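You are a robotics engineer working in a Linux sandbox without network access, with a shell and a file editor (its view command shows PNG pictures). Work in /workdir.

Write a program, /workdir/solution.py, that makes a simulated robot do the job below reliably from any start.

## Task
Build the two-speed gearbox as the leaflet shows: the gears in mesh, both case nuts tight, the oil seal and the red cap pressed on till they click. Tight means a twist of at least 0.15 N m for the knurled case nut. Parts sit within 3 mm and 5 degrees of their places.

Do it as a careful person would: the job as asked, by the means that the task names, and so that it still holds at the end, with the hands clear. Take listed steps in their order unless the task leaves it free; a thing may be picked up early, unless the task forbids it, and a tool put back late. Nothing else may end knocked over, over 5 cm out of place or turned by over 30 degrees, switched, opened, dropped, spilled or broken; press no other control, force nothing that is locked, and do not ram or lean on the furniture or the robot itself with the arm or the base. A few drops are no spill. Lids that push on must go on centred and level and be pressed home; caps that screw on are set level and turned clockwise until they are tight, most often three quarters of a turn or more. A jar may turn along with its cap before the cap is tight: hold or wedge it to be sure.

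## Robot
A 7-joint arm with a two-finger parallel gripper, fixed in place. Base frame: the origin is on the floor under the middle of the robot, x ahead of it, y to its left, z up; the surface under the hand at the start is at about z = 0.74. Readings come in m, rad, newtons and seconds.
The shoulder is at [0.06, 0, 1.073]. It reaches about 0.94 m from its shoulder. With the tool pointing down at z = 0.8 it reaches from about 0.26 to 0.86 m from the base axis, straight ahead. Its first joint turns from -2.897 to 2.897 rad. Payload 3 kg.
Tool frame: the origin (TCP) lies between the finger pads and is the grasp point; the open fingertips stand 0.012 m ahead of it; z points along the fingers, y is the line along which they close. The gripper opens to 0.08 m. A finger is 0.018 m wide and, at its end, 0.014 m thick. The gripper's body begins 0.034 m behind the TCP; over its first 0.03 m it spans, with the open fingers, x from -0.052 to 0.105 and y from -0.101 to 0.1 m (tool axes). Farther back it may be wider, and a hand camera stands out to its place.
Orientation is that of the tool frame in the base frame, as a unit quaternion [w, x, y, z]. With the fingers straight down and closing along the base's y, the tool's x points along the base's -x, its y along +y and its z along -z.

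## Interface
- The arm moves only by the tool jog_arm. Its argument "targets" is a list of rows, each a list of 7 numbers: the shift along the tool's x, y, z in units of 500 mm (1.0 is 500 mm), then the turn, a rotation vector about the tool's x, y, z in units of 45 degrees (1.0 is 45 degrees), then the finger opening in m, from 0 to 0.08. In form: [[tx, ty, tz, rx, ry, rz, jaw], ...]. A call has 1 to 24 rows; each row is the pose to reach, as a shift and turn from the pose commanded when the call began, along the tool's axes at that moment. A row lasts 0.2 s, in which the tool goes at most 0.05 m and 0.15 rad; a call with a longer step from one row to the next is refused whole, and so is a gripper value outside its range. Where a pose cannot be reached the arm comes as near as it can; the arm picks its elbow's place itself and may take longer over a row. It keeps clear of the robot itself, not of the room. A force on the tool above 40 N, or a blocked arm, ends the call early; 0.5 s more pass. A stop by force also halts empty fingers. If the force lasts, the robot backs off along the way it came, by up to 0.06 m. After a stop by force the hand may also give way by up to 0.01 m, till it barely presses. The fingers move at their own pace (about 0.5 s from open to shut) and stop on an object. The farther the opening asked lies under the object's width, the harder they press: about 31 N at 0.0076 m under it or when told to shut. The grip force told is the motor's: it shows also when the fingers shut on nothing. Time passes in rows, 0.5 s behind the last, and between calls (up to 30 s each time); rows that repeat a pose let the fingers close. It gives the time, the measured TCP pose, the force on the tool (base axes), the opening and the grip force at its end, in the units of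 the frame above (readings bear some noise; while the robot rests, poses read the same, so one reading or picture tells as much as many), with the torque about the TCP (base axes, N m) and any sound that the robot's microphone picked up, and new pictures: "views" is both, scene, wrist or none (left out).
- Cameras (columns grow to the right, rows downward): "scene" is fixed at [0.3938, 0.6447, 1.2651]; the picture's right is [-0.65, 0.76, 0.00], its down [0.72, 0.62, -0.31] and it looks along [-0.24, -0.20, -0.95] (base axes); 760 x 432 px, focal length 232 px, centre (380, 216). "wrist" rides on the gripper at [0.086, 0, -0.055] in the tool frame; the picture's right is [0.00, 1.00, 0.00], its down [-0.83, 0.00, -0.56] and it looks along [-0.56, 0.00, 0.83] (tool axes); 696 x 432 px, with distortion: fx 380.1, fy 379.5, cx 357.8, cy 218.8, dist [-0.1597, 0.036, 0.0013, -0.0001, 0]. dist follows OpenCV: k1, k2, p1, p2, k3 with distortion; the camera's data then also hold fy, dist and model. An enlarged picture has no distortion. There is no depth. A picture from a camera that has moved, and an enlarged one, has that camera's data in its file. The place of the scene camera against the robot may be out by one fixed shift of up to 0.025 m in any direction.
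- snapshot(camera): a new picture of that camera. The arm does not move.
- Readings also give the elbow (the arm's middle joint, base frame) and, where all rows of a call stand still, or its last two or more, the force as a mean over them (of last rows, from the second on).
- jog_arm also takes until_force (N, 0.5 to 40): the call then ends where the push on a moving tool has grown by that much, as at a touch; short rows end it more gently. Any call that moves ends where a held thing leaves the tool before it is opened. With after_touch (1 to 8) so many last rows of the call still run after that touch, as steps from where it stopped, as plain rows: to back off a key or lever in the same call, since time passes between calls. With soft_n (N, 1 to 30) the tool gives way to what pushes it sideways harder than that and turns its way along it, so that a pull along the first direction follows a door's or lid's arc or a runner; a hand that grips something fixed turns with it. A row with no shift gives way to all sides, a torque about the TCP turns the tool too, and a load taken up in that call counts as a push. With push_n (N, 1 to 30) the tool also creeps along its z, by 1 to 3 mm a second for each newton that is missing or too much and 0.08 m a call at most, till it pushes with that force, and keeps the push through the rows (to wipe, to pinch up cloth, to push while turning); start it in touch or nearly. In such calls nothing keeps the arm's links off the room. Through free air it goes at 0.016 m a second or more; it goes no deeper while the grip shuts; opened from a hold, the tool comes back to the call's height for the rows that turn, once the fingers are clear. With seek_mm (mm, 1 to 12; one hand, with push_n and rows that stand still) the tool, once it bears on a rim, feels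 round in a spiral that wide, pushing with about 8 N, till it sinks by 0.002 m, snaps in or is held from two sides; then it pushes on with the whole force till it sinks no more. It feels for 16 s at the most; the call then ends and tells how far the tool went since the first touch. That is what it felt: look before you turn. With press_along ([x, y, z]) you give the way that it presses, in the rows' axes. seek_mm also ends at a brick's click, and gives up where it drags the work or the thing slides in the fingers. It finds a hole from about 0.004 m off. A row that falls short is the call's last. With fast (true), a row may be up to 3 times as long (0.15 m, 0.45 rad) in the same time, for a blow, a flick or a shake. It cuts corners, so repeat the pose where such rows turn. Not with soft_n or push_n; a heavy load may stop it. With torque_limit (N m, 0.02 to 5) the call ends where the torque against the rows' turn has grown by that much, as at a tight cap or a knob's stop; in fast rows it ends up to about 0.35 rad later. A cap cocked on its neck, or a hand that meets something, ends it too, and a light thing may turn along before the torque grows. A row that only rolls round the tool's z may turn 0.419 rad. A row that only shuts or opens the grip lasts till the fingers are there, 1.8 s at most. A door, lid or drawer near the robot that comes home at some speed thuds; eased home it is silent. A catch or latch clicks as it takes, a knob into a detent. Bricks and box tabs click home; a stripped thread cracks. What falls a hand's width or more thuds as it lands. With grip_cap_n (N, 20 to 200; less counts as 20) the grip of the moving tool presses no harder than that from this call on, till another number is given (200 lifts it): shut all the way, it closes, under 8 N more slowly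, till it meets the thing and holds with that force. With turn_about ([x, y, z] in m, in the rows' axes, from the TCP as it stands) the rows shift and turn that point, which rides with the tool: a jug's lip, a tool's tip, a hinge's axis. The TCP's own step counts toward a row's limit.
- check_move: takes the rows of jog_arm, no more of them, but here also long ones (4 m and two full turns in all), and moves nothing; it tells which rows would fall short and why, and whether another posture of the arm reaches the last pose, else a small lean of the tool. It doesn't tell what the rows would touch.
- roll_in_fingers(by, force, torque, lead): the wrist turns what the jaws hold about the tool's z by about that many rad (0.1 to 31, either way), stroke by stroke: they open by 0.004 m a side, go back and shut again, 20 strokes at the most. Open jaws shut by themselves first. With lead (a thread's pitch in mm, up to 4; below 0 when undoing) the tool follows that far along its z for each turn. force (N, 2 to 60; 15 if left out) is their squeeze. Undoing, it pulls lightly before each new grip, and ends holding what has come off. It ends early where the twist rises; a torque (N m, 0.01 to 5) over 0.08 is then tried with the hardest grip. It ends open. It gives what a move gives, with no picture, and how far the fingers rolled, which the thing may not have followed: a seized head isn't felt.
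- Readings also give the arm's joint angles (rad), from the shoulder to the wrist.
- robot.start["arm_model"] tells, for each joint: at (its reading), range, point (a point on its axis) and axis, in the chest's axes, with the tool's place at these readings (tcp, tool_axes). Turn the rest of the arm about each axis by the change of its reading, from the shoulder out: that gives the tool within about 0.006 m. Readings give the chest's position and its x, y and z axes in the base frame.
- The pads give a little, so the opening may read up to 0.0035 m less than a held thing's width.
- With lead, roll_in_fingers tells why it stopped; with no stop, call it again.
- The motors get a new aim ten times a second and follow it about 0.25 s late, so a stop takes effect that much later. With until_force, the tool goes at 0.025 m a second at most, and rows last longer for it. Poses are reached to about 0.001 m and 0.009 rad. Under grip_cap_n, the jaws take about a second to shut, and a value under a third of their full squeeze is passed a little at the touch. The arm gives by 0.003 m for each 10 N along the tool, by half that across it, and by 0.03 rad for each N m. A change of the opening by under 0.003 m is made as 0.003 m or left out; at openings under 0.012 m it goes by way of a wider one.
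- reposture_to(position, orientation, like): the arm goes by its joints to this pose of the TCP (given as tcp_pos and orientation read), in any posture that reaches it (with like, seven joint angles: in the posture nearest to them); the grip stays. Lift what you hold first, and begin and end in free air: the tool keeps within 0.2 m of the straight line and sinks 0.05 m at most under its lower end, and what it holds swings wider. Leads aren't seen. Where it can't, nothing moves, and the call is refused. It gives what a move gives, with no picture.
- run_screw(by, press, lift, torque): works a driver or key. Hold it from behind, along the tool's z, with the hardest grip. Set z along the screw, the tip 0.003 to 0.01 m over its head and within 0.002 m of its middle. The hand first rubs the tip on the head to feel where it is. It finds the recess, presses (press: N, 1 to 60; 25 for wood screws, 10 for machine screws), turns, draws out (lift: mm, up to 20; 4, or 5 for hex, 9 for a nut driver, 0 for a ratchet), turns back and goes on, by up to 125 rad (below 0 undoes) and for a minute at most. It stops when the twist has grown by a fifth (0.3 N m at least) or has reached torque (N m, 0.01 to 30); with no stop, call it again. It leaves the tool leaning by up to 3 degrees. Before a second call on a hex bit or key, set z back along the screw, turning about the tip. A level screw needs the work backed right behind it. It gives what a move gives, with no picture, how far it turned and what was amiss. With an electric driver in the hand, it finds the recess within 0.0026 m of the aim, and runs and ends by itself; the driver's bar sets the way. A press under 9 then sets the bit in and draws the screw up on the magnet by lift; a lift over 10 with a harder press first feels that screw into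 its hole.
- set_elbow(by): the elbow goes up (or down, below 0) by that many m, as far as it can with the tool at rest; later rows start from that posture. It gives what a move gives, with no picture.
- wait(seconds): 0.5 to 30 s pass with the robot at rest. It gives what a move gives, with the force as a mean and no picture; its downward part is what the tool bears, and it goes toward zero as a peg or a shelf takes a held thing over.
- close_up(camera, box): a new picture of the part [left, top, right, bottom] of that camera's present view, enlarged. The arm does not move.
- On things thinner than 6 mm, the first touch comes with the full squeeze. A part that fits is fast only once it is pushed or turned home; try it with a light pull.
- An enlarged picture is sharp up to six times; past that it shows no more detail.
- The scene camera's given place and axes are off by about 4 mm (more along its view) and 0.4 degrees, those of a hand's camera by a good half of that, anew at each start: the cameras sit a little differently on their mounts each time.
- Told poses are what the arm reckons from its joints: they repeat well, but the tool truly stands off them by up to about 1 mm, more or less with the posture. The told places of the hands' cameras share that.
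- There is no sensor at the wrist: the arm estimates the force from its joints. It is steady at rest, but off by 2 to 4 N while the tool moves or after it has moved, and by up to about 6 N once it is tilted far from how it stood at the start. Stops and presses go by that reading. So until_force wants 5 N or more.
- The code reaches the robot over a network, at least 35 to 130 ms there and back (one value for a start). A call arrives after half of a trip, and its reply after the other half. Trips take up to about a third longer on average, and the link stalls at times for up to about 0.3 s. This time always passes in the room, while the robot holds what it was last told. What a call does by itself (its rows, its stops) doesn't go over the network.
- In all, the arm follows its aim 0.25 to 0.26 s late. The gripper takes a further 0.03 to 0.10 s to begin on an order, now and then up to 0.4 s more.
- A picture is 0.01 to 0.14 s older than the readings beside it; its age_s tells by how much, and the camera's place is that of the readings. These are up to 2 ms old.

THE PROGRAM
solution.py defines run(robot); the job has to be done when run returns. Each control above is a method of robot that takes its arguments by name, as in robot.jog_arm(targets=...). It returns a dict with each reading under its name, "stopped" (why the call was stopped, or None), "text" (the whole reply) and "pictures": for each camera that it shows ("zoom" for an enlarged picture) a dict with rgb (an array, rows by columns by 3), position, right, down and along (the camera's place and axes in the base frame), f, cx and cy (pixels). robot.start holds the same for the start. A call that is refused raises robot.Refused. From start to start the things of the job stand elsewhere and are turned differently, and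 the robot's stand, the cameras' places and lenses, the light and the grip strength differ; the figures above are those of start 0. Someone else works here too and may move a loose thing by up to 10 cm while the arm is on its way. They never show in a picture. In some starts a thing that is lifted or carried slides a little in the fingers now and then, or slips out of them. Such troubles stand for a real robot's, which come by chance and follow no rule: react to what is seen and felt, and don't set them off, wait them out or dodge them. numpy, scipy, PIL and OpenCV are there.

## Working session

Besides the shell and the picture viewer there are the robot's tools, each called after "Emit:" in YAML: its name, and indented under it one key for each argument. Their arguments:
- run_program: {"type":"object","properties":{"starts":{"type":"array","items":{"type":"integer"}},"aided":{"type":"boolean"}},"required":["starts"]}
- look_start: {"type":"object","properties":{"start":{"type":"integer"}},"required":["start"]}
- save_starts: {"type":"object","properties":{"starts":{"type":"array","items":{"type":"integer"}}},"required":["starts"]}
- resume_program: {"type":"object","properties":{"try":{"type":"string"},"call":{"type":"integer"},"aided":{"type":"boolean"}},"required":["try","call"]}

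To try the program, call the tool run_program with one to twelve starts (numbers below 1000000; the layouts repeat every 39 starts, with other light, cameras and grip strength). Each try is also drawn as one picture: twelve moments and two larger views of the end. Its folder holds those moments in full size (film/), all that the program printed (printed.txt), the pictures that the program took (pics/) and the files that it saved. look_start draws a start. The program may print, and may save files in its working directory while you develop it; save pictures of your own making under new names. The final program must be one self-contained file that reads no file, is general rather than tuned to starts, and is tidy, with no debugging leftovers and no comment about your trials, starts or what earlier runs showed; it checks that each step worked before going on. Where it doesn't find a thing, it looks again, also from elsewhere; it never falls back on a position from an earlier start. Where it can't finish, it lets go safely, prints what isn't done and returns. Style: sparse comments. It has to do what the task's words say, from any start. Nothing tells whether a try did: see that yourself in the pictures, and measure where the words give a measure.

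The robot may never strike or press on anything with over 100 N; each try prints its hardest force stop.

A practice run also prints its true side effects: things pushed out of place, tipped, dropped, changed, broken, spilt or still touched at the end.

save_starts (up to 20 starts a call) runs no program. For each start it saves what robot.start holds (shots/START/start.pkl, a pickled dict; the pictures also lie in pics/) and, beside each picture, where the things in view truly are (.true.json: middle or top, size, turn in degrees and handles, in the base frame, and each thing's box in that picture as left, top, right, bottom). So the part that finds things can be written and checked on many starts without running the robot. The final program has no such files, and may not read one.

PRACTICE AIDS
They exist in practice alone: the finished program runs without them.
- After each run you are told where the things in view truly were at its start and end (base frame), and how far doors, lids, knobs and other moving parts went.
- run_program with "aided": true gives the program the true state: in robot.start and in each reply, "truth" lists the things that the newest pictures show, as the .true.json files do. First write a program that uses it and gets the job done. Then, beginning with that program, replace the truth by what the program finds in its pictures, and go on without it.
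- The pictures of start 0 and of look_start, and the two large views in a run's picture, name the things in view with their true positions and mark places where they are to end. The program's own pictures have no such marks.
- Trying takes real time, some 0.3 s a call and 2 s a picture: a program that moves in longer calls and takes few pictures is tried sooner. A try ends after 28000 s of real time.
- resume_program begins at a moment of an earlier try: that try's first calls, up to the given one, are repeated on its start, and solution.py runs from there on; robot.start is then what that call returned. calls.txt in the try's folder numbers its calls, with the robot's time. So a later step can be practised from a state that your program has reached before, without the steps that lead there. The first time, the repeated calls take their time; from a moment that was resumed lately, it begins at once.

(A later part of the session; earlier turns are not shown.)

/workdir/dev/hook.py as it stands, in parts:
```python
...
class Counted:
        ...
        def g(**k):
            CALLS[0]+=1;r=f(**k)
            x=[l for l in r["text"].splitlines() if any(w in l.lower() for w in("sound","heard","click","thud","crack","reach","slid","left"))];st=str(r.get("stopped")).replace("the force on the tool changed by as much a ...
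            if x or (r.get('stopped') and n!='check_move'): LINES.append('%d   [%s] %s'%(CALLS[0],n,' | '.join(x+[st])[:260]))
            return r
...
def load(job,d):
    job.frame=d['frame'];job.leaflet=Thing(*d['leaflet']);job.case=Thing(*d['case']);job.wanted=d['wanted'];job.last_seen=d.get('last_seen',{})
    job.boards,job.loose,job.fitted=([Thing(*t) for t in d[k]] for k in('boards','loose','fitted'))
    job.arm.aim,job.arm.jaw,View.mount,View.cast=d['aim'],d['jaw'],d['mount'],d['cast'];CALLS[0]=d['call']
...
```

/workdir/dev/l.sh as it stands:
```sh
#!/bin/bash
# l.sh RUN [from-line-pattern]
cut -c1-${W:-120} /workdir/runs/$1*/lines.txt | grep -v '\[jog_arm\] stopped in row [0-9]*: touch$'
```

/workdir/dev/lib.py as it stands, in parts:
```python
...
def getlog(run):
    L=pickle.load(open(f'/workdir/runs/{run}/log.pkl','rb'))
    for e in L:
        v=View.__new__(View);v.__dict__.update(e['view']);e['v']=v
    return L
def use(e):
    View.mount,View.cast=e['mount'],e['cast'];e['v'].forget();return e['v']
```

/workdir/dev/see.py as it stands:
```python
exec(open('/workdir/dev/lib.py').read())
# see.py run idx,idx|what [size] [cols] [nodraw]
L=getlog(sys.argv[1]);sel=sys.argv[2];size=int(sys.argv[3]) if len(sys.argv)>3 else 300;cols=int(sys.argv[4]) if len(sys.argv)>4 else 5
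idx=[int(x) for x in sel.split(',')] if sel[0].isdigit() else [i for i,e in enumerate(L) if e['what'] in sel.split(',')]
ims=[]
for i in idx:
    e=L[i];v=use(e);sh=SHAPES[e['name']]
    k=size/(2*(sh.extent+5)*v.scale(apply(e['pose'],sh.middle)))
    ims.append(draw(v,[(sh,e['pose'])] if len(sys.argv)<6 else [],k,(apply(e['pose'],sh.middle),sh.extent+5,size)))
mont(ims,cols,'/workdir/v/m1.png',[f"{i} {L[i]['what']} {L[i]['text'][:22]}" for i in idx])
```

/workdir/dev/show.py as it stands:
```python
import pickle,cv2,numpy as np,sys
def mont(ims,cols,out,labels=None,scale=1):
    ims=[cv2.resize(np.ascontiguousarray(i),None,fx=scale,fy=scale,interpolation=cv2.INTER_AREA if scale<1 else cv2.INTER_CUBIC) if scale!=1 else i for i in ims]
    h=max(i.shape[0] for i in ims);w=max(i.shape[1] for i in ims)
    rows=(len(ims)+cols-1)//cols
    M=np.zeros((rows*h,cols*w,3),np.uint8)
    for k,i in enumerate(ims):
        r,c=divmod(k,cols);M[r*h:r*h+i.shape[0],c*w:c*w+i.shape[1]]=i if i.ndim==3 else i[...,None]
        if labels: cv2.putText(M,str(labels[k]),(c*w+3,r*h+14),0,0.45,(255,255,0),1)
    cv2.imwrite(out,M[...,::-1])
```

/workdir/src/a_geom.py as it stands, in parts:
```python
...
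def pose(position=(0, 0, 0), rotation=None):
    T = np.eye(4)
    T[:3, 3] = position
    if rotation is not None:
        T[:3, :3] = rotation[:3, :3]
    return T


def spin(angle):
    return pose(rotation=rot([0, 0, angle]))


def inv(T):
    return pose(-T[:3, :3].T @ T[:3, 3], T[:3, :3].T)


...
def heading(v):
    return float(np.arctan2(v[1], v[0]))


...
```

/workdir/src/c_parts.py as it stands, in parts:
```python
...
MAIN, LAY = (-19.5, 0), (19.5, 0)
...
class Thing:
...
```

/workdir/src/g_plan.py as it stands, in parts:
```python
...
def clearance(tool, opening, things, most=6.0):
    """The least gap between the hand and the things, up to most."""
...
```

Emit:
run_program:
  starts: [0,1,2,3,4,5,7,8,9,10,11,12]

```text
start 0: the program ran to its end; ended at 982 s after 464 calls; force stops 0; side effects: none; picture: runs/028_start0/film.png
truly, at the start (base frame, m): gearbox case middle [0.149, 0.58, 0.787], turned -2.0 degrees; ball bearing middle [-0.022, 0.628, 0.754], turned 104.0 degrees; ball bearing middle [-0.124, 0.578, 0.754], turned -18.0 degrees; long main shaft middle [-0.067, 0.53, 0.791], turned 0.0 degrees; short lay shaft middle [0.029, 0.45, 0.777], turned -53.0 degrees; large gear middle [0.348, 0.425, 0.753], turned 56.0 degrees; small pinion middle [0.494, 0.41, 0.753], turned -97.0 degrees; black selector ring middle [0.559, 0.418, 0.755], turned 88.0 degrees; bronze spacer middle [0.559, 0.616, 0.755], turned -35.0 degrees; large brass gear middle [0.329, 0.554, 0.753], turned -17.0 degrees; small brass gear middle [0.411, 0.688, 0.753], turned 107.0 degrees; thrust washer middle [0.492, 0.531, 0.758], turned -2.0 degrees; brass dowel middle [0.035, 0.699, 0.76], turned -111.0 degrees; green case gasket middle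 [-0.184, 0.493, 0.758], turned 0.0 degrees; gearbox cover middle [-0.238, 0.644, 0.773], turned -77.0 degrees; chain sprocket middle [0.327, 0.634, 0.753], turned -2.0 degrees
truly, at the end (base frame, m): gearbox case middle [0.149, 0.58, 0.787], turned -2.0 degrees; long main shaft middle [0.129, 0.58, 0.811], turned -17.0 degrees; gearbox cover middle [0.148, 0.58, 0.809], turned -2.0 degrees; chain sprocket middle [0.327, 0.634, 0.753], turned -2.0 degrees; knurled case nut middle [-0.061, 0.407, 0.748], turned 9.0 degrees; knurled case nut middle [-0.021, 0.462, 0.755], turned 31.0 degrees; green oil seal middle [0.27, 0.625, 0.749], turned 147.0 degrees; red shaft cap middle [0.486, 0.677, 0.755], turned -51.0 degrees; gearbox leaflet middle [0.161, 0.879, 0.873], turned -1.0 degrees; gear board middle [0.423, 0.539, 0.748], turned -2.0 degrees; gearbox shaft board middle [-0.112, 0.565, 0.75], turned 0.0 degrees
<run_path>.Trouble: the cover is not fitted | ['stopped in row 7: the held thing left the too', 'the case is not to be seen', 'the case is not to be seen', 'the case is not to be seen', 'the case is not to be seen', 'the case is not to be seen']

start 1: the program did not end by itself; ended at 62 s after 44 calls; force stops 0; side effects: none; picture: runs/028_start1/film.png
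truly, at the start (base frame, m): gearbox case middle [0.447, 0.368, 0.787], turned -113.0 degrees; ball bearing middle [0.263, 0.48, 0.754], turned 171.0 degrees; ball bearing middle [0.277, 0.404, 0.754], turned -148.0 degrees; long main shaft middle [0.289, 0.546, 0.791], turned -41.0 degrees; short lay shaft middle [0.387, 0.704, 0.777], turned -83.0 degrees; large gear middle [0.52, 0.152, 0.753], turned -43.0 degrees; small pinion middle [0.653, 0.045, 0.753], turned -117.0 degrees; black selector ring middle [0.699, 0.362, 0.753], turned -98.0 degrees; bronze spacer middle [0.545, 0.1, 0.755], turned 141.0 degrees; large brass gear middle [0.624, 0.329, 0.753], turned -163.0 degrees; small brass gear middle [0.815, 0.14, 0.752], turned 4.0 degrees; thrust washer middle [0.7, 0.141, 0.758], turned -43.0 degrees; green case gasket middle [0.176, 0.595, 0.758], turned -41.0 degrees; gearbox cover middle [0.29, 0.79, 0.771], turned -78.0 degrees; chain sprocket middle [0.828, 0.235, 0.753], turned 136.0 degrees; knurled case nut middle [0.442, 0.57, 0.755], turned 138.0 degrees
truly, at the end (base frame, m): gearbox case middle [0.447, 0.368, 0.787], turned -113.0 degrees; ball bearing middle [0.263, 0.48, 0.754], turned 171.0 degrees; ball bearing middle [0.277, 0.404, 0.754], turned -148.0 degrees; long main shaft middle [0.289, 0.546, 0.791], turned -41.0 degrees; short lay shaft middle [0.387, 0.704, 0.777], turned -83.0 degrees; large gear middle [0.52, 0.152, 0.753], turned -43.0 degrees; small pinion middle [0.653, 0.045, 0.753], turned -117.0 degrees; black selector ring middle [0.699, 0.362, 0.753], turned -98.0 degrees; bronze spacer middle [0.545, 0.1, 0.755], turned 141.0 degrees; large brass gear middle [0.624, 0.329, 0.753], turned -163.0 degrees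; small brass gear middle [0.815, 0.14, 0.752], turned 4.0 degrees; thrust washer middle [0.7, 0.141, 0.758], turned -43.0 degrees; green case gasket middle [0.176, 0.595, 0.758], turned -41.0 degrees; gearbox cover middle [0.29, 0.79, 0.771], turned -78.0 degrees; chain sprocket middle [0.828, 0.235, 0.753], turned 136.0 degrees; knurled case nut middle [0.442, 0.57, 0.755], turned 138.0 degrees

start 2: the program ran to its end; ended at 250 s after 122 calls; force stops 0; side effects: none; picture: runs/028_start2/film.png
truly, at the start (base frame, m): gearbox case middle [0.571, 0.284, 0.787], turned -45.0 degrees; ball bearing middle [0.3, 0.389, 0.754], turned -47.0 degrees; ball bearing middle [0.481, 0.411, 0.753], turned 166.0 degrees; long main shaft middle [0.351, 0.437, 0.791], turned -47.0 degrees; short lay shaft middle [0.245, 0.367, 0.768], turned -103.0 degrees; large gear middle [0.764, 0.14, 0.753], turned -41.0 degrees; small pinion middle [0.737, 0.281, 0.75], turned -5.0 degrees; black selector ring middle [0.828, -0.061, 0.751], turned -31.0 degrees; bronze spacer middle [0.712, 0.173, 0.755], turned -177.0 degrees; large brass gear middle [0.856, 0.16, 0.753], turned -56.0 degrees; small brass gear middle [0.871, -0.001, 0.753], turned -45.0 degrees; thrust washer middle [0.776, 0.016, 0.758], turned -45.0 degrees; brass dowel middle [0.482, 0.35, 0.751], turned -142.0 degrees; brass dowel middle [0.416, 0.442, 0.76], turned 19.0 degrees; green case gasket middle [0.244, 0.497, 0.758], turned -47.0 degrees; gearbox cover middle [0.347, 0.576, 0.773], turned -41.0 degrees
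truly, at the end (base frame, m): gearbox case middle [0.571, 0.284, 0.787], turned -45.0 degrees; ball bearing middle [0.558, 0.298, 0.775], turned 93.0 degrees; ball bearing middle [0.585, 0.271, 0.775], turned -29.0 degrees; long main shaft middle [0.351, 0.437, 0.791], turned -47.0 degrees; short lay shaft middle [0.218, 0.396, 0.748], turned -140.0 degrees; large gear middle [0.764, 0.14, 0.753], turned -41.0 degrees; small pinion middle [0.737, 0.281, 0.75], turned -5.0 degrees; black selector ring middle [0.828, -0.061, 0.751], turned -31.0 degrees; bronze spacer middle [0.712, 0.173, 0.755], turned -177.0 degrees; large brass gear middle [0.856, 0.16, 0.752], turned -56.0 degrees; small brass gear middle [0.871, -0.001, 0.753], turned -45.0 degrees; thrust washer middle [0.776, 0.016, 0.758], turned -45.0 degrees; green case gasket middle [0.244, 0.497, 0.758], turned -47.0 degrees; gearbox cover middle [0.347, 0.576, 0.773], turned -41.0 degrees; chain sprocket middle [0.597, -0.024, 0.75], turned 52.0 degrees; knurled case nut middle [0.277, 0.304, 0.746], turned -120.0 degrees
<run_path>.Trouble: the lay shaft is not fitted | ['stopped in row 3: the held thing left the too', 'there is no grip on the lay shaft', 'there is no grip on the lay shaft', 'there is no grip on the lay shaft', 'there is no grip on the lay shaft', 'there is no grip on the lay shaft']

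start 3: the simulator could not run this start; take another

start 4: the program ran to its end; ended at 1035 s after 505 calls; force stops 0; side effects: none; picture: runs/028_start4/film.png
truly, at the start (base frame, m): gearbox case middle [0.602, 0.25, 0.787], turned -47.0 degrees; ball bearing middle [0.367, 0.328, 0.754], turned -156.0 degrees; ball bearing middle [0.379, 0.23, 0.754], turned -145.0 degrees; long main shaft middle [0.404, 0.352, 0.791], turned -45.0 degrees; short lay shaft middle [0.45, 0.337, 0.777], turned 122.0 degrees; large gear middle [0.922, -0.028, 0.752], turned 41.0 degrees; small pinion middle [0.708, 0.08, 0.753], turned 17.0 degrees; black selector ring middle [0.821, 0.059, 0.755], turned 0.0 degrees; bronze spacer middle [0.785, -0.174, 0.75], turned -142.0 degrees; large brass gear middle [0.587, 0.007, 0.753], turned 60.0 degrees; small brass gear middle [0.659, 0.031, 0.753], turned 134.0 degrees; thrust washer middle [0.812, -0.02, 0.758], turned -45.0 degrees; brass dowel middle [0.278, 0.515, 0.751], turned 133.0 degrees; brass dowel middle [0.326, 0.249, 0.751], turned 155.0 degrees; green case gasket middle [0.295, 0.408, 0.758], turned -45.0 degrees; gearbox cover middle [0.404, 0.572, 0.773], turned -4.0 degrees
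truly, at the end (base frame, m): gearbox case middle [0.602, 0.25, 0.787], turned -47.0 degrees; long main shaft middle [0.588, 0.264, 0.811], turned -61.0 degrees; gearbox cover middle [0.602, 0.25, 0.809], turned -47.0 degrees; knurled case nut middle [0.485, 0.308, 0.755], turned -26.0 degrees; knurled case nut middle [0.575, 0.438, 0.755], turned 118.0 degrees; green oil seal middle [0.712, 0.201, 0.749], turned -74.0 degrees; red shaft cap middle [0.591, 0.091, 0.749], turned -133.0 degrees; gearbox leaflet middle [0.79, 0.442, 0.873], turned -42.0 degrees; gearbox shaft board middle [0.396, 0.409, 0.75], turned -45.0 degrees; gear board middle [0.766, 0.033, 0.748], turned -45.0 degrees
<run_path>.Trouble: the cover is not fitted | ['the case is not to be seen', 'the case is not to be seen', 'the case is not to be seen', 'the case is not to be seen', 'the case is not to be seen', 'the case is not to be seen']

start 5: the simulator could not run this start; take another

start 7: the program ran to its end; ended at 2067 s after 1001 calls; force stops 0; side effects: none; picture: runs/028_start7/film.png
truly, at the start (base frame, m): gearbox case middle [0.478, -0.106, 0.787], turned 90.0 degrees; ball bearing middle [0.608, 0.043, 0.754], turned -92.0 degrees; ball bearing middle [0.471, 0.027, 0.753], turned -142.0 degrees; long main shaft middle [0.487, 0.136, 0.791], turned -90.0 degrees; short lay shaft middle [0.668, 0.055, 0.777], turned -1.0 degrees; large gear middle [0.359, -0.269, 0.752], turned -23.0 degrees; small pinion middle [0.64, -0.399, 0.753], turned 159.0 degrees; black selector ring middle [0.596, -0.514, 0.755], turned -94.0 degrees; large brass gear middle [0.51, -0.268, 0.753], turned -90.0 degrees; small brass gear middle [0.359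, -0.413, 0.751], turned -39.0 degrees; thrust washer middle [0.51, -0.438, 0.758], turned -90.0 degrees; brass dowel middle [0.373, 0.146, 0.76], turned 129.0 degrees; brass dowel middle [0.662, 0.123, 0.76], turned -88.0 degrees; green case gasket middle [0.45, 0.253, 0.758], turned -90.0 degrees; gearbox cover middle [0.663, 0.262, 0.773], turned 165.0 degrees; chain sprocket middle [0.583, -0.29, 0.753], turned 146.0 degrees
truly, at the end (base frame, m): gearbox case middle [0.478, -0.106, 0.787], turned 90.0 degrees; ball bearing middle [0.478, -0.087, 0.775], turned -164.0 degrees; ball bearing middle [0.475, -0.124, 0.783], turned 52.0 degrees; long main shaft middle [0.467, -0.154, 0.807], turned -106.0 degrees; short lay shaft middle [0.39, -0.338, 0.761], turned -77.0 degrees; large gear middle [0.472, -0.135, 0.793], turned -16.0 degrees; small pinion middle [0.4, -0.337, 0.764], turned -91.0 degrees; black selector ring middle [0.596, -0.514, 0.755], turned -94.0 degrees; bronze spacer middle [0.419, -0.528, 0.75], turned 14.0 degrees; large brass gear middle [0.51, -0.268, 0.753], turned -90.0 degrees; small brass gear middle [0.359, -0.413, 0.751], turned -39.0 degrees; thrust washer middle [0.51, -0.438, 0.758], turned -90.0 degrees; brass dowel middle [0.373, 0.146, 0.76], turned 129.0 degrees; green case gasket middle [0.45, 0.253, 0.758], turned -90.0 degrees; gearbox cover middle [0.663, 0.262, 0.773], turned 165.0 degrees; chain sprocket middle [0.583, -0.29, 0.753], turned 146.0 degrees
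<run_path>.Trouble: the pinion is not fitted | ['the pinion has left the fingers', 'in recover the pinion is not in the fingers', 'the pinion is not to be found', 'the pinion is not to be found', 'the pinion is not to be found', 'the pinion is not to be found']

start 8: the simulator could not run this start; take another

start 9: the simulator could not run this start; take another

start 10: the program ran to its end; ended at 1124 s after 553 calls; force stops 0; side effects: none; picture: runs/028_start10/film.png
truly, at the start (base frame, m): gearbox case middle [0.521, 0.224, 0.787], turned -136.0 degrees; ball bearing middle [0.517, 0.453, 0.751], turned 57.0 degrees; ball bearing middle [0.343, 0.277, 0.754], turned -125.0 degrees; long main shaft middle [0.317, 0.401, 0.791], turned -43.0 degrees; short lay shaft middle [0.365, 0.319, 0.777], turned -53.0 degrees; large gear middle [0.588, 0.073, 0.753], turned -87.0 degrees; small pinion middle [0.886, 0.1, 0.753], turned 133.0 degrees; black selector ring middle [0.852, 0.158, 0.755], turned -13.0 degrees; bronze spacer middle [0.808, 0.21, 0.755], turned 25.0 degrees; large brass gear middle [0.805, -0.059, 0.753], turned 10.0 degrees; small brass gear middle [0.669, 0.043, 0.753], turned -68.0 degrees; thrust washer middle [0.781, 0.019, 0.758], turned -47.0 degrees; green case gasket middle [0.206, 0.454, 0.758], turned -43.0 degrees; gearbox cover middle [0.371, 0.599, 0.773], turned -170.0 degrees; chain sprocket middle [0.695, 0.177, 0.753], turned -107.0 degrees; knurled case nut middle [0.401, 0.344, 0.755], turned -176.0 degrees
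truly, at the end (base frame, m): gearbox case middle [0.521, 0.224, 0.787], turned -137.0 degrees; long main shaft middle [0.535, 0.238, 0.811], turned -78.0 degrees; gearbox cover middle [0.52, 0.224, 0.809], turned -136.0 degrees; chain sprocket middle [0.695, 0.177, 0.753], turned -107.0 degrees; knurled case nut middle [0.401, 0.344, 0.755], turned -176.0 degrees; knurled case nut middle [0.313, 0.498, 0.755], turned 174.0 degrees; green oil seal middle [0.69, -0.105, 0.749], turned -70.0 degrees; red shaft cap middle [0.801, 0.056, 0.755], turned 164.0 degrees; gearbox leaflet middle [0.768, 0.452, 0.873], turned -41.0 degrees; gear board middle [0.737, 0.074, 0.748], turned -47.0 degrees
<run_path>.Trouble: the cover is not fitted | ['a pose is out of reach', 'the fingers met something over the large bras', 'the dowel does not go in', 'in recover there is no way to set the dowel d', 'the case is not to be seen', 'the case is not to be seen']

start 11: the program ran to its end; ended at 990 s after 456 calls; force stops 0; side effects: none; picture: runs/028_start11/film.png
truly, at the start (base frame, m): gearbox case middle [0.549, 0.403, 0.787], turned -37.0 degrees; ball bearing middle [0.428, 0.653, 0.754], turned 43.0 degrees; ball bearing middle [0.283, 0.471, 0.754], turned 143.0 degrees; long main shaft middle [0.297, 0.53, 0.791], turned -51.0 degrees; short lay shaft middle [0.201, 0.489, 0.777], turned -74.0 degrees; large gear middle [0.518, 0.212, 0.752], turned 123.0 degrees; small pinion middle [0.571, 0.073, 0.75], turned -156.0 degrees; black selector ring middle [0.657, 0.105, 0.755], turned -100.0 degrees; bronze spacer middle [0.682, -0.008, 0.755], turned -147.0 degrees; large brass gear middle [0.694, 0.304, 0.753], turned -144.0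 degrees; small brass gear middle [0.823, 0.11, 0.753], turned 42.0 degrees; thrust washer middle [0.744, 0.12, 0.758], turned -44.0 degrees; green case gasket middle [0.194, 0.597, 0.758], turned -51.0 degrees; gearbox cover middle [0.28, 0.731, 0.773], turned 23.0 degrees; chain sprocket middle [0.878, 0.157, 0.753], turned 35.0 degrees; knurled case nut middle [0.12, 0.552, 0.75], turned 131.0 degrees
truly, at the end (base frame, m): gearbox case middle [0.55, 0.403, 0.787], turned -37.0 degrees; long main shaft middle [0.534, 0.414, 0.811], turned -81.0 degrees; gearbox cover middle [0.55, 0.403, 0.809], turned -37.0 degrees; chain sprocket middle [0.878, 0.157, 0.753], turned 35.0 degrees; knurled case nut middle [0.12, 0.552, 0.75], turned 131.0 degrees; knurled case nut middle [0.369, 0.46, 0.755], turned -114.0 degrees; red shaft cap middle [0.771, 0.178, 0.755], turned 123.0 degrees; gearbox leaflet middle [0.773, 0.48, 0.873], turned -46.0 degrees; gear board middle [0.697, 0.172, 0.748], turned -44.0 degrees
<run_path>.Trouble: the cover is not fitted | ['the fingers missed the spacer', 'stopped in row 9: the arm was blocked; the co', 'the case is not to be seen', 'the case is not to be seen', 'the case is not to be seen', 'the case is not to be seen']

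start 12: the program ran to its end; ended at 1021 s after 488 calls; force stops 0; side effects: none; picture: runs/028_start12/film.png
truly, at the start (base frame, m): gearbox case middle [0.264, 0.626, 0.787], turned -3.0 degrees; ball bearing middle [0.07, 0.449, 0.754], turned -142.0 degrees; ball bearing middle [0.115, 0.705, 0.754], turned 63.0 degrees; long main shaft middle [0.033, 0.53, 0.791], turned 0.0 degrees; short lay shaft middle [0.148, 0.534, 0.768], turned -151.0 degrees; large gear middle [0.492, 0.438, 0.753], turned -55.0 degrees; small pinion middle [0.671, 0.518, 0.752], turned 33.0 degrees; black selector ring middle [0.477, 0.712, 0.755], turned 160.0 degrees; bronze spacer middle [0.509, 0.612, 0.755], turned 111.0 degrees; large brass gear middle [0.66, 0.613, 0.753], turned -171.0 degrees; small brass gear middle [0.631, 0.416, 0.753], turned -148.0 degrees; thrust washer middle [0.588, 0.56, 0.758], turned 0.0 degrees; green case gasket middle [-0.084, 0.493, 0.758], turned 0.0 degrees; gearbox cover middle [-0.135, 0.627, 0.773], turned -86.0 degrees; chain sprocket middle [0.431, 0.605, 0.753], turned 178.0 degrees; knurled case nut middle [-0.042, 0.677, 0.755], turned 65.0 degrees
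truly, at the end (base frame, m): gearbox case middle [0.264, 0.626, 0.787], turned -3.0 degrees; long main shaft middle [0.245, 0.627, 0.811], turned -26.0 degrees; green case gasket middle [0.264, 0.626, 0.785], turned -4.0 degrees; gearbox cover middle [0.264, 0.626, 0.809], turned -3.0 degrees; chain sprocket middle [0.431, 0.605, 0.753], turned 178.0 degrees; knurled case nut middle [-0.042, 0.677, 0.755], turned 65.0 degrees; green oil seal middle [0.452, 0.523, 0.753], turned -4.0 degrees; red shaft cap middle [0.381, 0.456, 0.755], turned 163.0 degrees; gearbox leaflet middle [0.237, 0.863, 0.873], turned 4.0 degrees; gear board middle [0.518, 0.565, 0.748], turned 0.0 degrees; gearbox shaft board middle [-0.012, 0.565, 0.75], turned 0.0 degrees
<run_path>.Trouble: the cover is not fitted | ['the case is not to be seen', 'the case is not to be seen', 'the case is not to be seen', 'the case is not to be seen', 'the case is not to be seen', 'the case is not to be seen']
```

```bash
cd /workdir; free -m; cat /sys/fs/cgroup/memory.max /sys/fs/cgroup/memory.peak /sys/fs/cgroup/memory.events 2>/dev/null; ls runs | grep 028; ls runs/028_start1; cat runs/028_start1/printed.txt | tail; tail -3 runs/028_start1/calls.txt; df -h /workdir | tail -1; du -sh runs; grep -h "state 14\|calibrated" runs/028*/lines.txt
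```

```text
               total        used        free      shared  buff/cache   available
Mem:            3984         354        3595          13         263        3630
Swap:              0           0           0
028_start0
028_start1
028_start10
028_start11
028_start12
028_start2
028_start3
028_start4
028_start5
028_start7
028_start8
028_start9
calls.txt
film
film.png
pics
printed.txt
solution.py
42 60.1 s close_up
43 61.9 s jog_arm
44 62.0 s close_up
/dev/vda        252G  3.4G   78G   5% /
1.8G	runs
14 calibrated 0.64 -1.27 -2.17 1.49 | 0.1 -0.0 0.1
338 ==== state 14 cover t=702 cpu=130
14 calibrated 0.57 -2.05 -0.28 0.43 | 0.2 0.2 -0.1
432 ==== state 14 cover t=874 cpu=193
14 calibrated 0.60 0.24 -2.07 1.52 | -0.0 -0.2 -0.0
324 ==== state 14 cover t=697 cpu=125
14 calibrated 0.62 -0.45 -0.47 2.10 | -0.1 0.2 0.2
363 ==== state 14 cover t=752 cpu=143
14 calibrated 0.63 -0.49 -0.43 0.93 | 0.0 0.2 0.1
14 calibrated 0.57 0.58 0.67 6.03 | 0.1 0.2 0.0
376 ==== state 14 cover t=744 cpu=163
14 calibrated 0.62 0.19 -0.35 1.91 | -0.1 0.1 0.1
```

```bash
cd /workdir && for s in 0 4 10 11 12; do echo == $s; W=170 dev/l.sh 028_start$s/ | grep -A12 "state 14"; done | cut -c1-110
```

```text
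== 0
== 4
== 10
== 11
== 12cut: '/workdir/runs/028_start0/*/lines.txt': No such file or directory
cut: '/workdir/runs/028_start4/*/lines.txt': No such file or directory
cut: '/workdir/runs/028_start10/*/lines.txt': No such file or directory
cut: '/workdir/runs/028_start11/*/lines.txt': No such file or directory
cut: '/workdir/runs/028_start12/*/lines.txt': No such file or directory
```

```bash
cd /workdir && dmesg 2>/dev/null | grep -i "kill\|oom" | tail -5 | cut -c1-200; ls runs/028_start3 runs/028_start8; cat > dev/l.sh <<'EOF'
#!/bin/bash
# l.sh BATCH START
cut -c1-${W:-120} /workdir/runs/$1_start$2/lines.txt | grep -v '\[jog_arm\] stopped in row [0-9]*: touch$'
EOF
for s in 0 4 10; do echo == $s; dev/l.sh 028 $s | grep -A12 "state 14"; done | cut -c1-110
```

```text
runs/028_start3:
pics
printed.txt
solution.py

runs/028_start8:
pics
printed.txt
solution.py
== 0
338 ==== state 14 cover t=702 cpu=130
340 inspect#85 cover 0.70 [-237.6  644.5  772.6] tilt 0
343 gripped cover 33.80 34 30.80
346 held#86 cover 0.69 0.44 0.35 0.13 | 0.1 -0.1 -0.0
347 case#87  0.59 0.03 0.41 -0.39 | 0.0 0.0 0.0
352 lower cover 45.50 45.90 [ 0.1 -0.   0. ] [-2.5, 0.1, -4.0]
356 case#88  0.23 -0.05 -0.41 0.18 | 0.0 0.0 -0.1
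358 case#89  0.32 0.33 -0.40 -0.02 | 0.0 -0.0 0.2
360 case#90  0.29 0.44 -0.24 -0.07 | 0.0 -0.0 -0.1
362 case#91  0.30 -0.51 0.16 -0.08 | -0.0 -0.0 0.4
364 case#92  0.33 0.23 -0.17 -0.07 | 0.0 -0.0 -0.1
366 case#93  0.27 1.07 1.41 -0.05 | 0.0 0.0 -0.2
366 TROUBLE the case is not to be seen
== 4
376 ==== state 14 cover t=744 cpu=163
378 inspect#99 cover 0.61 [403.7 572.1 772.6] tilt 0
381 gripped cover 33.80 34 32.00
384 held#100 cover 0.59 0.43 0.49 0.29 | -0.3 -0.1 -0.1
385 case#101  0.56 0.07 0.40 0.17 | -0.0 -0.0 0.2
389 lower cover 45.50 45.49 [0.1 0.6 0. ] [0.3, -0.5, -0.3]
393 case#102  0.19 1.22 1.55 -0.03 | 0.0 -0.0 -1.2
396 case#103  0.24 1.34 -0.36 -0.03 | 0.0 -0.0 0.0
398 case#104  0.22 0.31 -0.52 -0.06 | -0.0 -0.0 -0.3
400 case#105  0.26 0.71 0.03 0.05 | -0.0 -0.0 0.8
402 case#106  0.36 0.20 -0.16 -0.13 | 0.0 -0.0 -0.2
404 case#107  0.26 -0.24 -0.03 -0.14 | -0.0 -0.0 -0.2
404 TROUBLE the case is not to be seen
== 10
432 ==== state 14 cover t=874 cpu=193
434 inspect#111 cover 0.58 [371.5 599.4 772.6] tilt 0
437 gripped cover 33.80 34 30.90
440 held#112 cover 0.61 -0.06 -0.22 -0.01 | 0.1 -0.4 -0.1
441 case#113  0.51 0.33 0.49 0.00 | 0.0 0.0 -0.1
446 lower cover 45.50 45.47 [-0.3  0.   0. ] [-3.5, -1.1, -4.9]
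450 case#114  0.21 -0.48 -0.75 -0.04 | 0.0 0.0 0.6
452 case#115  0.26 -1.08 -0.77 -0.02 | 0.0 -0.0 -0.5
454 case#116  0.25 -0.06 -0.46 -0.23 | -0.0 -0.0 -0.1
456 case#117  0.28 0.16 -0.58 -0.07 | -0.0 0.0 0.3
458 case#118  0.26 0.59 -0.09 -0.21 | -0.0 0.0 -0.3
460 case#119  0.28 -0.42 -0.91 -0.05 | 0.0 0.0 0.1
460 TROUBLE the case is not to be seen
```

```bash
cd /workdir && echo == 7; W=130 dev/l.sh 028 7 | sed -n '1,75p' | grep -v "case#" | head -70
```

```text
== 7
14 calibrated 0.62 0.19 -0.35 1.91 | -0.1 0.1 0.1
34 survey 10 20 [('large gear', 15), ('small brass gear', 23), ('spacer', 26), ('pinion', 17), ('gasket', 2)] missing 0
34 ==== state 0 bearing t=54 cpu=80
36 inspect#0 bearing 0.75 [470.3  26.9 753.1] tilt 37
39 inspect#1 bearing 0.79 [470.4  27.5 753.1] tilt 37
42 gripped bearing 30.80 32 33.90
45 held#2 bearing 0.92 -0.17 -0.64 -0.43 | -0.5 0.3 0.2
48 set down bearing 0.20 36.76
53 inspect#3 bearing 0.88 [ 419.2 -356.8  754. ] tilt 0
56 gripped bearing 30.60 32 33.80
59 held#4 bearing 0.82 -0.33 -0.38 -0.19 | -0.1 0.2 0.4
64 fitted#6 bearing 0.80 -19.23 -0.16 29.78 | 0.1 -0.4 1.1
64 lower bearing 30.00 29.78 [ 0.1 -0.6 -0. ] [0.2, 0.6, 4.9]
70 fitted#8 bearing 0.83 -19.80 -0.15 31.31 | 0.1 -0.1 0.7
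74 gripped bearing 30.00 32 33.20
76 fitted#9 bearing 0.79 -19.34 -0.03 29.60 | -0.1 0.3 1.8
76 lower bearing 30.00 29.60 [ 1. -1.  0.] [-6.2, -1.3, 6.5]
82 fitted#11 bearing 0.82 -19.53 -0.28 30.35 | -0.2 -0.1 1.2
82 ==== state 1 bearing t=179 cpu=93
84 inspect#12 bearing 0.84 [607.2  41.5 754. ] tilt 0
87 gripped bearing 30.20 32 34.10
90 held#13 bearing 0.79 -0.16 0.67 -0.47 | 0.0 0.1 -0.3
95 fitted#15 bearing 0.81 19.35 -0.20 29.51 | -0.8 -0.1 -164.7
95 lower bearing 30.00 29.51 [ 0.2 -0.3 -0. ] [-0.2, -0.7, 2.8]
101 fitted#17 bearing 0.82 19.52 -0.22 30.10 | -0.8 -0.1 -164.2
101 ==== state 2 lay shaft t=215 cpu=96
103 inspect#18 lay shaft 0.63 [667.6  54.1 777.5] tilt 0
106 gripped lay shaft 12.50 13 33.80
109 held#19 lay shaft 0.67 -0.40 0.18 -0.21 | 0.4 0.5 -0.7
114 fitted#21 lay shaft 0.69 20.08 -0.15 31.24 | 0.4 -0.6 -45.2
114 lower lay shaft 31.00 31.24 [-0.4 -0.5  0. ] [1.5, 2.5, 7.7]
120 fitted#23 lay shaft 0.77 18.98 -0.25 30.85 | -1.2 0.5 -105.2
120 ==== state 3 main shaft t=253 cpu=99
122 inspect#24 main shaft 0.42 [487.9 133.6 791. ] tilt 0
125 gripped main shaft 12.00 12 33.80
128 held#25 main shaft 0.62 0.24 -0.08 -0.05 | -0.6 -0.1 -0.6
134 fitted#27 main shaft 0.65 -20.29 -0.26 29.99 | -0.1 0.3 -89.6
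134 lower main shaft 31.00 29.99 [-0.3 -0.4 -0. ] [0.5, 0.1, 5.5]
140 fitted#29 main shaft 0.75 -20.00 -0.50 30.94 | -0.9 0.5 -90.1
140 ==== state 4 large gear t=292 cpu=104
142 inspect#30 large gear 0.68 [ 357.5 -270.2  752. ] tilt 16
145 gripped large gear 54.60 55.70 33.90
148 held#31 large gear 0.76 0.17 0.24 -0.85 | 0.2 -0.0 0.2
153 lower large gear 64.50 64.02 [-0.3 -0.2 -0. ] [1.5, -1.9, -3.1]
159 fitted#34 large gear 0.60 -19.85 -0.23 42.32 | 1.3 -0.4 -87.4
159 ==== state 5 pinion t=334 cpu=111
161 inspect#35 pinion 0.44 [ 637.9 -398.9  753.5] tilt 0
163 inspect#36 pinion 0.59 [ 639.4 -399.   753.5] tilt 0
166 gripped pinion 27.80 29.50 33.90
170 held#37 pinion 0.77 -0.31 0.38 -1.16 | -0.4 0.5 -0.2
172 fitted#39 lay shaft 0.69 19.02 -0.28 31.07 | -0.5 0.5 -105.2
173 fitted#40 large gear 0.78 -19.87 -0.34 41.03 | 1.1 0.3 -87.4
176 lower pinion 66 65.47 [-0.5  0.3 -0. ] [1.3, -0.4, -0.1]
178 TROUBLE the pinion has left the fingers
180 TROUBLE in recover the pinion is not in the fingers
187 survey 1 1 [('pinion', 0)] missing 0
189 inspect#41 pinion 0.24 [ 409.4 -336.6  753.5] tilt 0
191 survey 1 0 [] missing 1
199 survey 4 0 [] missing 1
219 survey 10 0 [] missing 1
255 survey 18 0 [] missing 1
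304 survey 24 0 [] missing 1
304 TROUBLE the pinion is not to be found
```

```bash
cd /workdir && grep -A6 "^176 lower" runs/028_start7/lines.txt | cut -c1-200; sed -n 174,190p runs/028_start7/calls.txt | tr '\n' ';'; python3 dev/see.py 028_start7 36,37,39,40,41 330 5
```

```text
176 lower pinion 66 65.47 [-0.5  0.3 -0. ] [1.3, -0.4, -0.1]
178   [jog_arm] stopped in row 16: touch
178 TROUBLE the pinion has left the fingers
180 TROUBLE in recover the pinion is not in the fingers
183   [jog_arm] stopped in row 3: touch
187 survey 1 1 [('pinion', 0)] missing 0
189 inspect#41 pinion 0.24 [ 409.4 -336.6  753.5] tilt 0
174 367.5 s jog_arm;175 368.8 s jog_arm;176 373.4 s jog_arm;177 374.6 s jog_arm;178 378.7 s jog_arm;179 381.6 s jog_arm;180 386.6 s jog_arm;181 388.4 s jog_arm;182 389.8 s jog_arm;183 391.3 s jog_arm;184 392.6 s jog_arm;185 394.4 s jog_arm;186 397.2 s jog_arm;187 397.5 s close_up;188 401.6 s jog_arm;189 402.0 s close_up;190 405.8 s jog_arm;
```

View /workdir/v/m1.png

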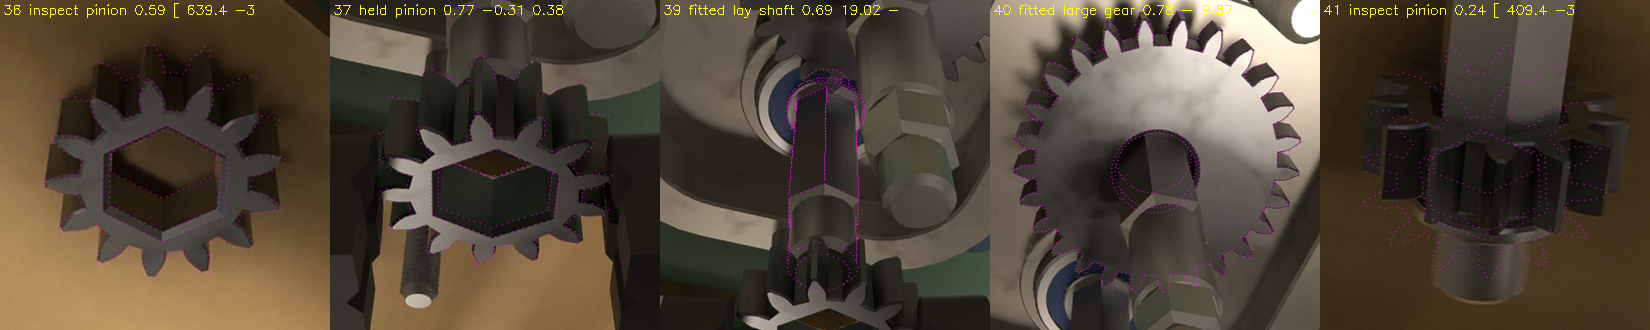

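```bash
cd /workdir && cat > /tmp/a.py <<'EOF'
exec(open('dev/lib.py').read())
L=getlog('028_start7');d=pickle.load(open('runs/028_start7/state05.pkl','rb'))
case=Thing('case',L[38]['pose']);G=[case]+[Thing(n,case.pose@T) for n,T in d['fitted']]
v=use(L[37]);local=inv(L[37]['pose'])@v.tool
print('tool in part',local[:3,3],'yaw in case',np.degrees(heading((inv(case.pose)@v.tool)[:3,0])))
pt=heading((inv(case.pose)@L[37]['pose'])[:3,0]);print('part turn',np.degrees(pt))
for z in (48,45,42):
  tool=case.pose@pose((*LAY,z),spin(pt))@local
  print(z,[(w,[round(float(clearance(tool,w,[g],9)),1) for g in G]) for w in(28,34.5)])
print([g.name for g in G])
EOF
python3 /tmp/a.py; python3 -c "
import cv2,glob
f=sorted(glob.glob('runs/028_start7/film/*'));print(f[:4],len(f))"; ls runs/028_start7/pics | grep png | sed -n '56,62p' | tr '\n' ' '
```

```text
tool in part [-0.44 -0.62 16.68] yaw in case -163.2951863639344
part turn -45.65821090808942
48 [(28, [9.0, 9.0, 9.0, 7.2, 9.0, 1.5]), (34.5, [8.5, 9.0, 9.0, 9.0, 9.0, 1.6])]
45 [(28, [8.5, 9.0, 9.0, 7.3, 9.0, -0.0]), (34.5, [6.1, 9.0, 9.0, 7.6, 9.0, 1.6])]
42 [(28, [8.5, 9.0, 6.5, 4.6, 9.0, -0.1]), (34.5, [6.2, 9.0, 6.5, 4.6, 9.0, 1.6])]
['case', 'bearing', 'bearing', 'lay shaft', 'main shaft', 'large gear']
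['runs/028_start7/film/00_0s.png', 'runs/028_start7/film/01_54s.png', 'runs/028_start7/film/02_121s.png', 'runs/028_start7/film/03_198s.png'] 12
104_zoom.png 1050_zoom.png 1052_zoom.png 1054_zoom.png 1056_zoom.png 1058_zoom.png 1060_zoom.png 
```

```bash
cd /workdir && cat > dev/t.sh <<'EOF'
#!/bin/bash
# t.sh BATCH START [before] [after] [max]: the log round each trouble
/workdir/dev/l.sh $1 $2 | grep -v "case#.* 0\.[4-9]" | grep -v "\[jog_arm\] stopped.*left the tool" | grep -m${5:-4} -B${3:-3} -A${4:-2} TROUBLE
EOF
chmod +x dev/t.sh; for s in 10 11 0 2; do echo == $s; W=150 dev/t.sh 028 $s 5 3 $([ $s = 10 ] && echo 4 || ([ $s = 11 ] && echo 2 || echo 1)); done
```

```text
== 10
181 fitted#40 large gear 0.55 -19.67 0.33 41.69 | -1.9 -1.8 163.3
181 ==== state 5 pinion t=372 cpu=148
183 inspect#41 pinion 0.60 [885.1 100.6 749.9] tilt 5
185 inspect#42 pinion 0.75 [886.2 100.1 749.5] tilt 1
186   [jog_arm] out of reach, approached as far as the arm can: row 7 (row 7: joint 3, 7 at its end (1 is at the shoulder); short by 0.004 m and 0.087
186 TROUBLE a pose is out of reach
189 inspect#43 pinion 0.77 [886.2 100.1 753.5] tilt 0
191 inspect#44 pinion 0.69 [886.6  99.9 753.5] tilt 0
194 gripped pinion 28.10 29.50 30.40
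--
291 lower small brass gear 63.00 63.00 [-0.4  0.1 -0. ] [-1.7, -2.9, -0.8]
297 fitted#71 small brass gear 0.72 19.38 0.26 62.38 | 0.1 -0.4 100.7
297 ==== state 9 large brass gear t=604 cpu=170
299 inspect#72 large brass gear 0.68 [804.6 -59.2 753.5] tilt 0
301   [jog_arm] out of reach, approached as far as the arm can: row 5 (row 5: joint 1, 7 at its end (1 is at the shoulder); short by 0.005 m and 0.017
301 TROUBLE the fingers met something over the large brass gear
304 survey 1 2 [('washer', 0), ('large brass gear', 0)] missing 0
306 inspect#73 large brass gear 0.68 [804.8 -59.1 753.5] tilt 0
309 gripped large brass gear 46.40 47.60 31.40
--
377 lower dowel 34.00 69.90 [-2.  -0.2  0. ] [-1.5, 0.9, 0.4]
380 fitted#95 dowel 0.40 18.44 -45.91 71.68 | 0.1 0.2 -156.1
380 lower dowel 34.00 71.68 [-0.3 -1.8  0. ] [-0.6, -2.7, -1.2]
383 fitted#96 dowel 0.38 17.72 -45.16 70.99 | 0.9 -1.1 -160.7
383 lower dowel 34.00 70.99 [ 1.2 -0.1  0. ] [-10.2, -7.0, 1.2]
383 TROUBLE the dowel does not go in
384 TROUBLE in recover there is no way to set the dowel down
390 fitted#98 dowel 0.81 17.77 -46.29 34.62 | 0.9 -0.6 -1.1
390 ==== state 12 dowel t=789 cpu=187
392 inspect#99 dowel 0.90 [379.  258.6 751. ] tilt 0
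== 11
148 lower pinion 42.00 42.58 [ 0.2 -0.1 -0. ] [-0.4, -0.4, 2.1]
154 fitted#36 pinion 0.67 19.59 0.50 41.63 | -0.9 0.0 157.8
154 ==== state 6 spacer t=354 cpu=91
156 inspect#37 spacer 0.83 [681.8  -8.4 755. ] tilt 0
159 gripped spacer 0.00 22 23.00
161 TROUBLE the fingers missed the spacer
163   [jog_arm] stopped in row 9: the arm was blocked; the commanded pose is now the measured one
163 TROUBLE stopped in row 9: the arm was blocked; the commanded pose is now the measured one
166 survey 1 1 [('spacer', 0)] missing 0
168 inspect#38 spacer 0.85 [723.   45.7 755. ] tilt 0
171 gripped spacer 21.00 22 29.80
== 0
181 lower spacer 51.00 51.13 [ 0.1 -0.2  0. ] [-2.5, 0.7, 0.5]
187 fitted#42 spacer 0.80 19.52 -0.41 50.89 | 0.1 -0.0 -60.9
187 ==== state 7 selector ring t=402 cpu=100
189 inspect#43 selector ring 0.84 [558.8 418.2 755. ] tilt 0
192 gripped selector ring 30.70 32 31.10
194 TROUBLE stopped in row 7: the held thing left the tool; the commanded pose is now the measured one
199 survey 1 1 [('selector ring', 0)] missing 0
201 inspect#44 selector ring 0.84 [484.2 445.1 755. ] tilt 0
204 gripped selector ring 30.70 32 30.70
== 2
83 lower bearing 30.00 30.11 [-0.1  0.8 -0. ] [-2.4, -0.1, 5.3]
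89 fitted#14 bearing 0.83 19.61 0.30 30.20 | 0.0 0.1 136.9
89 ==== state 2 lay shaft t=183 cpu=98
91 inspect#15 lay shaft 0.54 [244.9 367.2 768.5] tilt 0
94 gripped lay shaft 13.00 13 44.20
96 TROUBLE stopped in row 3: the held thing left the tool; the commanded pose is now the measured one
101 survey 1 1 [('lay shaft', 89)] missing 0
103 inspect#16 lay shaft 0.65 [218.  395.5 749. ] tilt 97
103 TROUBLE there is no grip on the lay shaft
```

```bash
cd /workdir && dev/l.sh 028 10 | sed -n '/state 11/,/state 12/p' | cut -c1-110 | head -22; python3 dev/see.py 028_start10 $(grep -m1 -o "held#[0-9]* dowel" runs/028_start10/lines.txt | tr -dc 0-9),95,98 300 3; cp v/m1.png v/m2.png; python3 dev/see.py 028_start2 15,16,17,18 300 4; python3 -c "
import cv2,numpy as np
a=cv2.imread('v/m2.png');b=cv2.imread('v/m1.png');cv2.imwrite('v/m1.png',np.hstack([a,b[:a.shape[0]]]))"; ls runs/028_start11/pics | grep png | grep -E "^(15|16)" | tr '\n' ' '; sed -n 159,166p runs/028_start11/calls.txt | tr '\n' ';'
```

```text
343 ==== state 11 dowel t=706 cpu=181
345 inspect#84 dowel 0.77 [369.3 387.5 760. ] tilt 0
348 gripped dowel 6.80 8 31.00
351 held#85 dowel 0.79 0.46 0.13 0.01 | 0.4 -0.3 -0.0
352 case#86  0.59 0.66 -0.63 -0.25 | 0.0 -0.0 -0.0
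357 fitted#87 dowel 0.39 17.79 -45.32 42.01 | 0.2 -0.6 -149.5
357 lower dowel 34.00 42.01 [-0.4 -0.2  0. ] [-4.1, -1.9, 7.9]
359 fitted#88 dowel 0.45 17.87 -45.63 50.06 | -0.5 -0.4 -157.8
359 lower dowel 34.00 50.06 [-0.4 -0.2  0. ] [-2.8, -2.8, 0.2]
362 fitted#89 dowel 0.23 17.43 -45.33 56.56 | -0.1 -0.7 -145.9
362 lower dowel 34.00 50.16 [0.2 0.4 0. ] [-7.1, -1.7, -2.0]
365 fitted#90 dowel 0.42 17.77 -46.78 56.27 | 1.0 -0.9 -139.4
365 lower dowel 34.00 56.27 [-0.9  0.4  0. ] [-3.4, -2.3, -1.0]
368 fitted#91 dowel 0.35 17.51 -46.80 60.07 | -1.4 0.3 -159.2
368 lower dowel 34.00 60.07 [-0.9 -0.7  0. ] [-1.9, 0.9, -2.4]
371 fitted#92 dowel 0.34 18.97 -45.09 68.75 | 0.9 -0.4 -162.6
371 lower dowel 34.00 68.75 [ 0.2 -0.7  0. ] [-3.7, -1.7, -1.6]
374 fitted#93 dowel 0.36 18.30 -46.74 67.11 | -0.0 -0.2 -154.7
374 lower dowel 34.00 67.11 [-0.4  1.4  0. ] [-3.4, -1.6, -0.3]
377 fitted#94 dowel 0.36 18.54 -47.01 69.90 | -1.2 -0.4 -145.0
377 lower dowel 34.00 69.90 [-2.  -0.2  0. ] [-1.5, 0.9, 0.4]
380 fitted#95 dowel 0.40 18.44 -45.91 71.68 | 0.1 0.2 -156.1
151_zoom.png 161_zoom.png 162_zoom.png 164_zoom.png 159 367.0 s jog_arm;160 368.2 s jog_arm;161 370.1 s jog_arm;162 371.6 s jog_arm;163 375.4 s jog_arm;164 376.6 s jog_arm;165 379.3 s jog_arm;166 380.0 s close_up;
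```

View /workdir/v/m1.png

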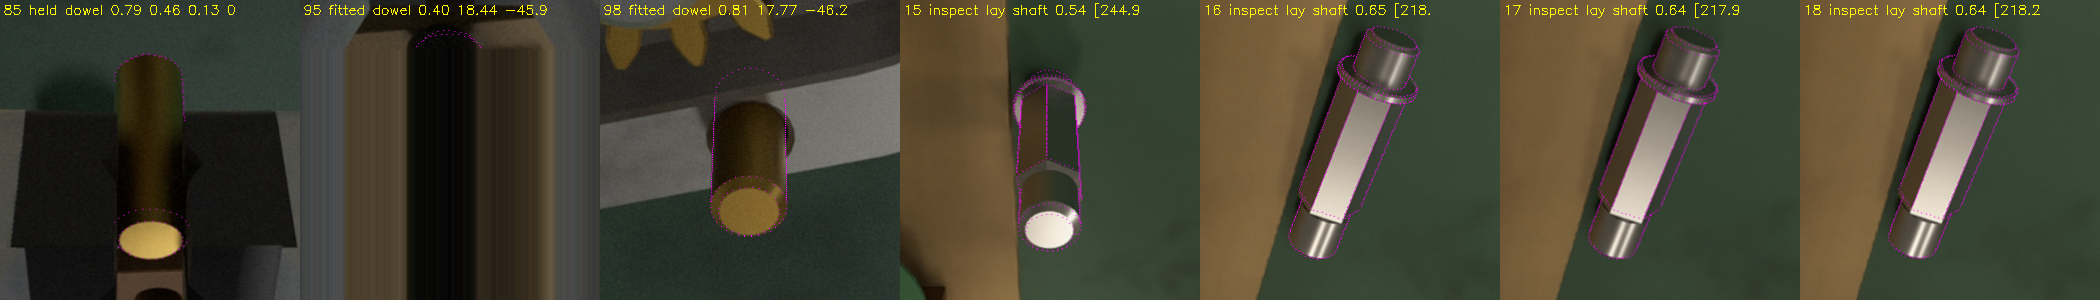

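```bash
cd /workdir && python3 -c "
import pickle;d=pickle.load(open('shots/0/start.pkl','rb'));print(list(d));
for j in d['arm_model']['joints'] if 'joints' in d['arm_model'] else d['arm_model'].items(): print(j)
print({k:v for k,v in d['arm_model'].items() if k!='joints'})" | cut -c1-260; grep gripped runs/028_start2/lines.txt; grep -h "TROUBLE\|reach" runs/028_start{4,12}/lines.txt | grep -v "case is not" | head; grep -h "set down" runs/028*/lines.txt | cut -d' ' -f4- | tr '\n' ';'
```

```text
['stopped', 'text', 'time_s', 'tcp_pos', 'orientation', 'ft_force', 'wrist_torque', 'grip_width', 'gripper_force', 'joint angles', 'elbow', 'chest position', 'chest axes', 'pictures', 'arm_model']
('at', [1.57464, 0.02147, 0.02932, 2.04169, 0.00017, 1.07739, 1.60308])
('range', [[-2.86234, 2.86234], [-1.72788, 1.72788], [-2.86234, 2.86234], [0.10472, 3.03687], [-2.86234, 2.86234], [-0.57596, 3.12414], [-3.64774, 2.07694]])
('point', [[0.06, 0.0, 0.0], [0.06, 0.0, 0.0], [0.06, 0.0068, 0.3159], [0.0572, 0.0892, 0.3142], [0.0446, 0.4664, 0.2053], [0.0446, 0.4664, 0.2053], [0.0416, 0.5544, 0.0984]])
('axis', [[0.0, 0.0, 1.0], [-1.0, -0.0039, 0.0], [-0.0001, 0.0214, 0.9998], [-0.9994, -0.0333, 0.0006], [-0.0296, 0.8807, -0.4727], [-0.9995, -0.0332, 0.0008], [-0.0008, 0.001, -1.0]])
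('slides', [False, False, False, False, False, False, False])
('tcp', [0.0415, 0.5545, -0.0016])
('tool_axes', [[-1.0, -0.0008, 0.0008], [-0.0008, 1.0, 0.001], [-0.0008, 0.001, -1.0]])
{'at': [1.57464, 0.02147, 0.02932, 2.04169, 0.00017, 1.07739, 1.60308], 'range': [[-2.86234, 2.86234], [-1.72788, 1.72788], [-2.86234, 2.86234], [0.10472, 3.03687], [-2.86234, 2.86234], [-0.57596, 3.12414], [-3.64774, 2.07694]], 'point': [[0.06, 0.0, 0.0], [0.
39 gripped bearing 30.50 32 43.40
61 gripped bearing 30.20 32 44.40
75 gripped bearing 30.00 32 44.10
94 gripped lay shaft 13.00 13 44.20
spacer 0.22 7.70;bearing 0.07 31.61;pinion 0.43 23.21;selector ring 0.22 15.03;pinion 11.28 31.89;selector ring 0.11 22.23;large brass gear 0.24 30.09;bearing 0.16 36.49;large gear 0.05 51.95;spacer 11.44 26.11;bearing 0.20 36.76;
```

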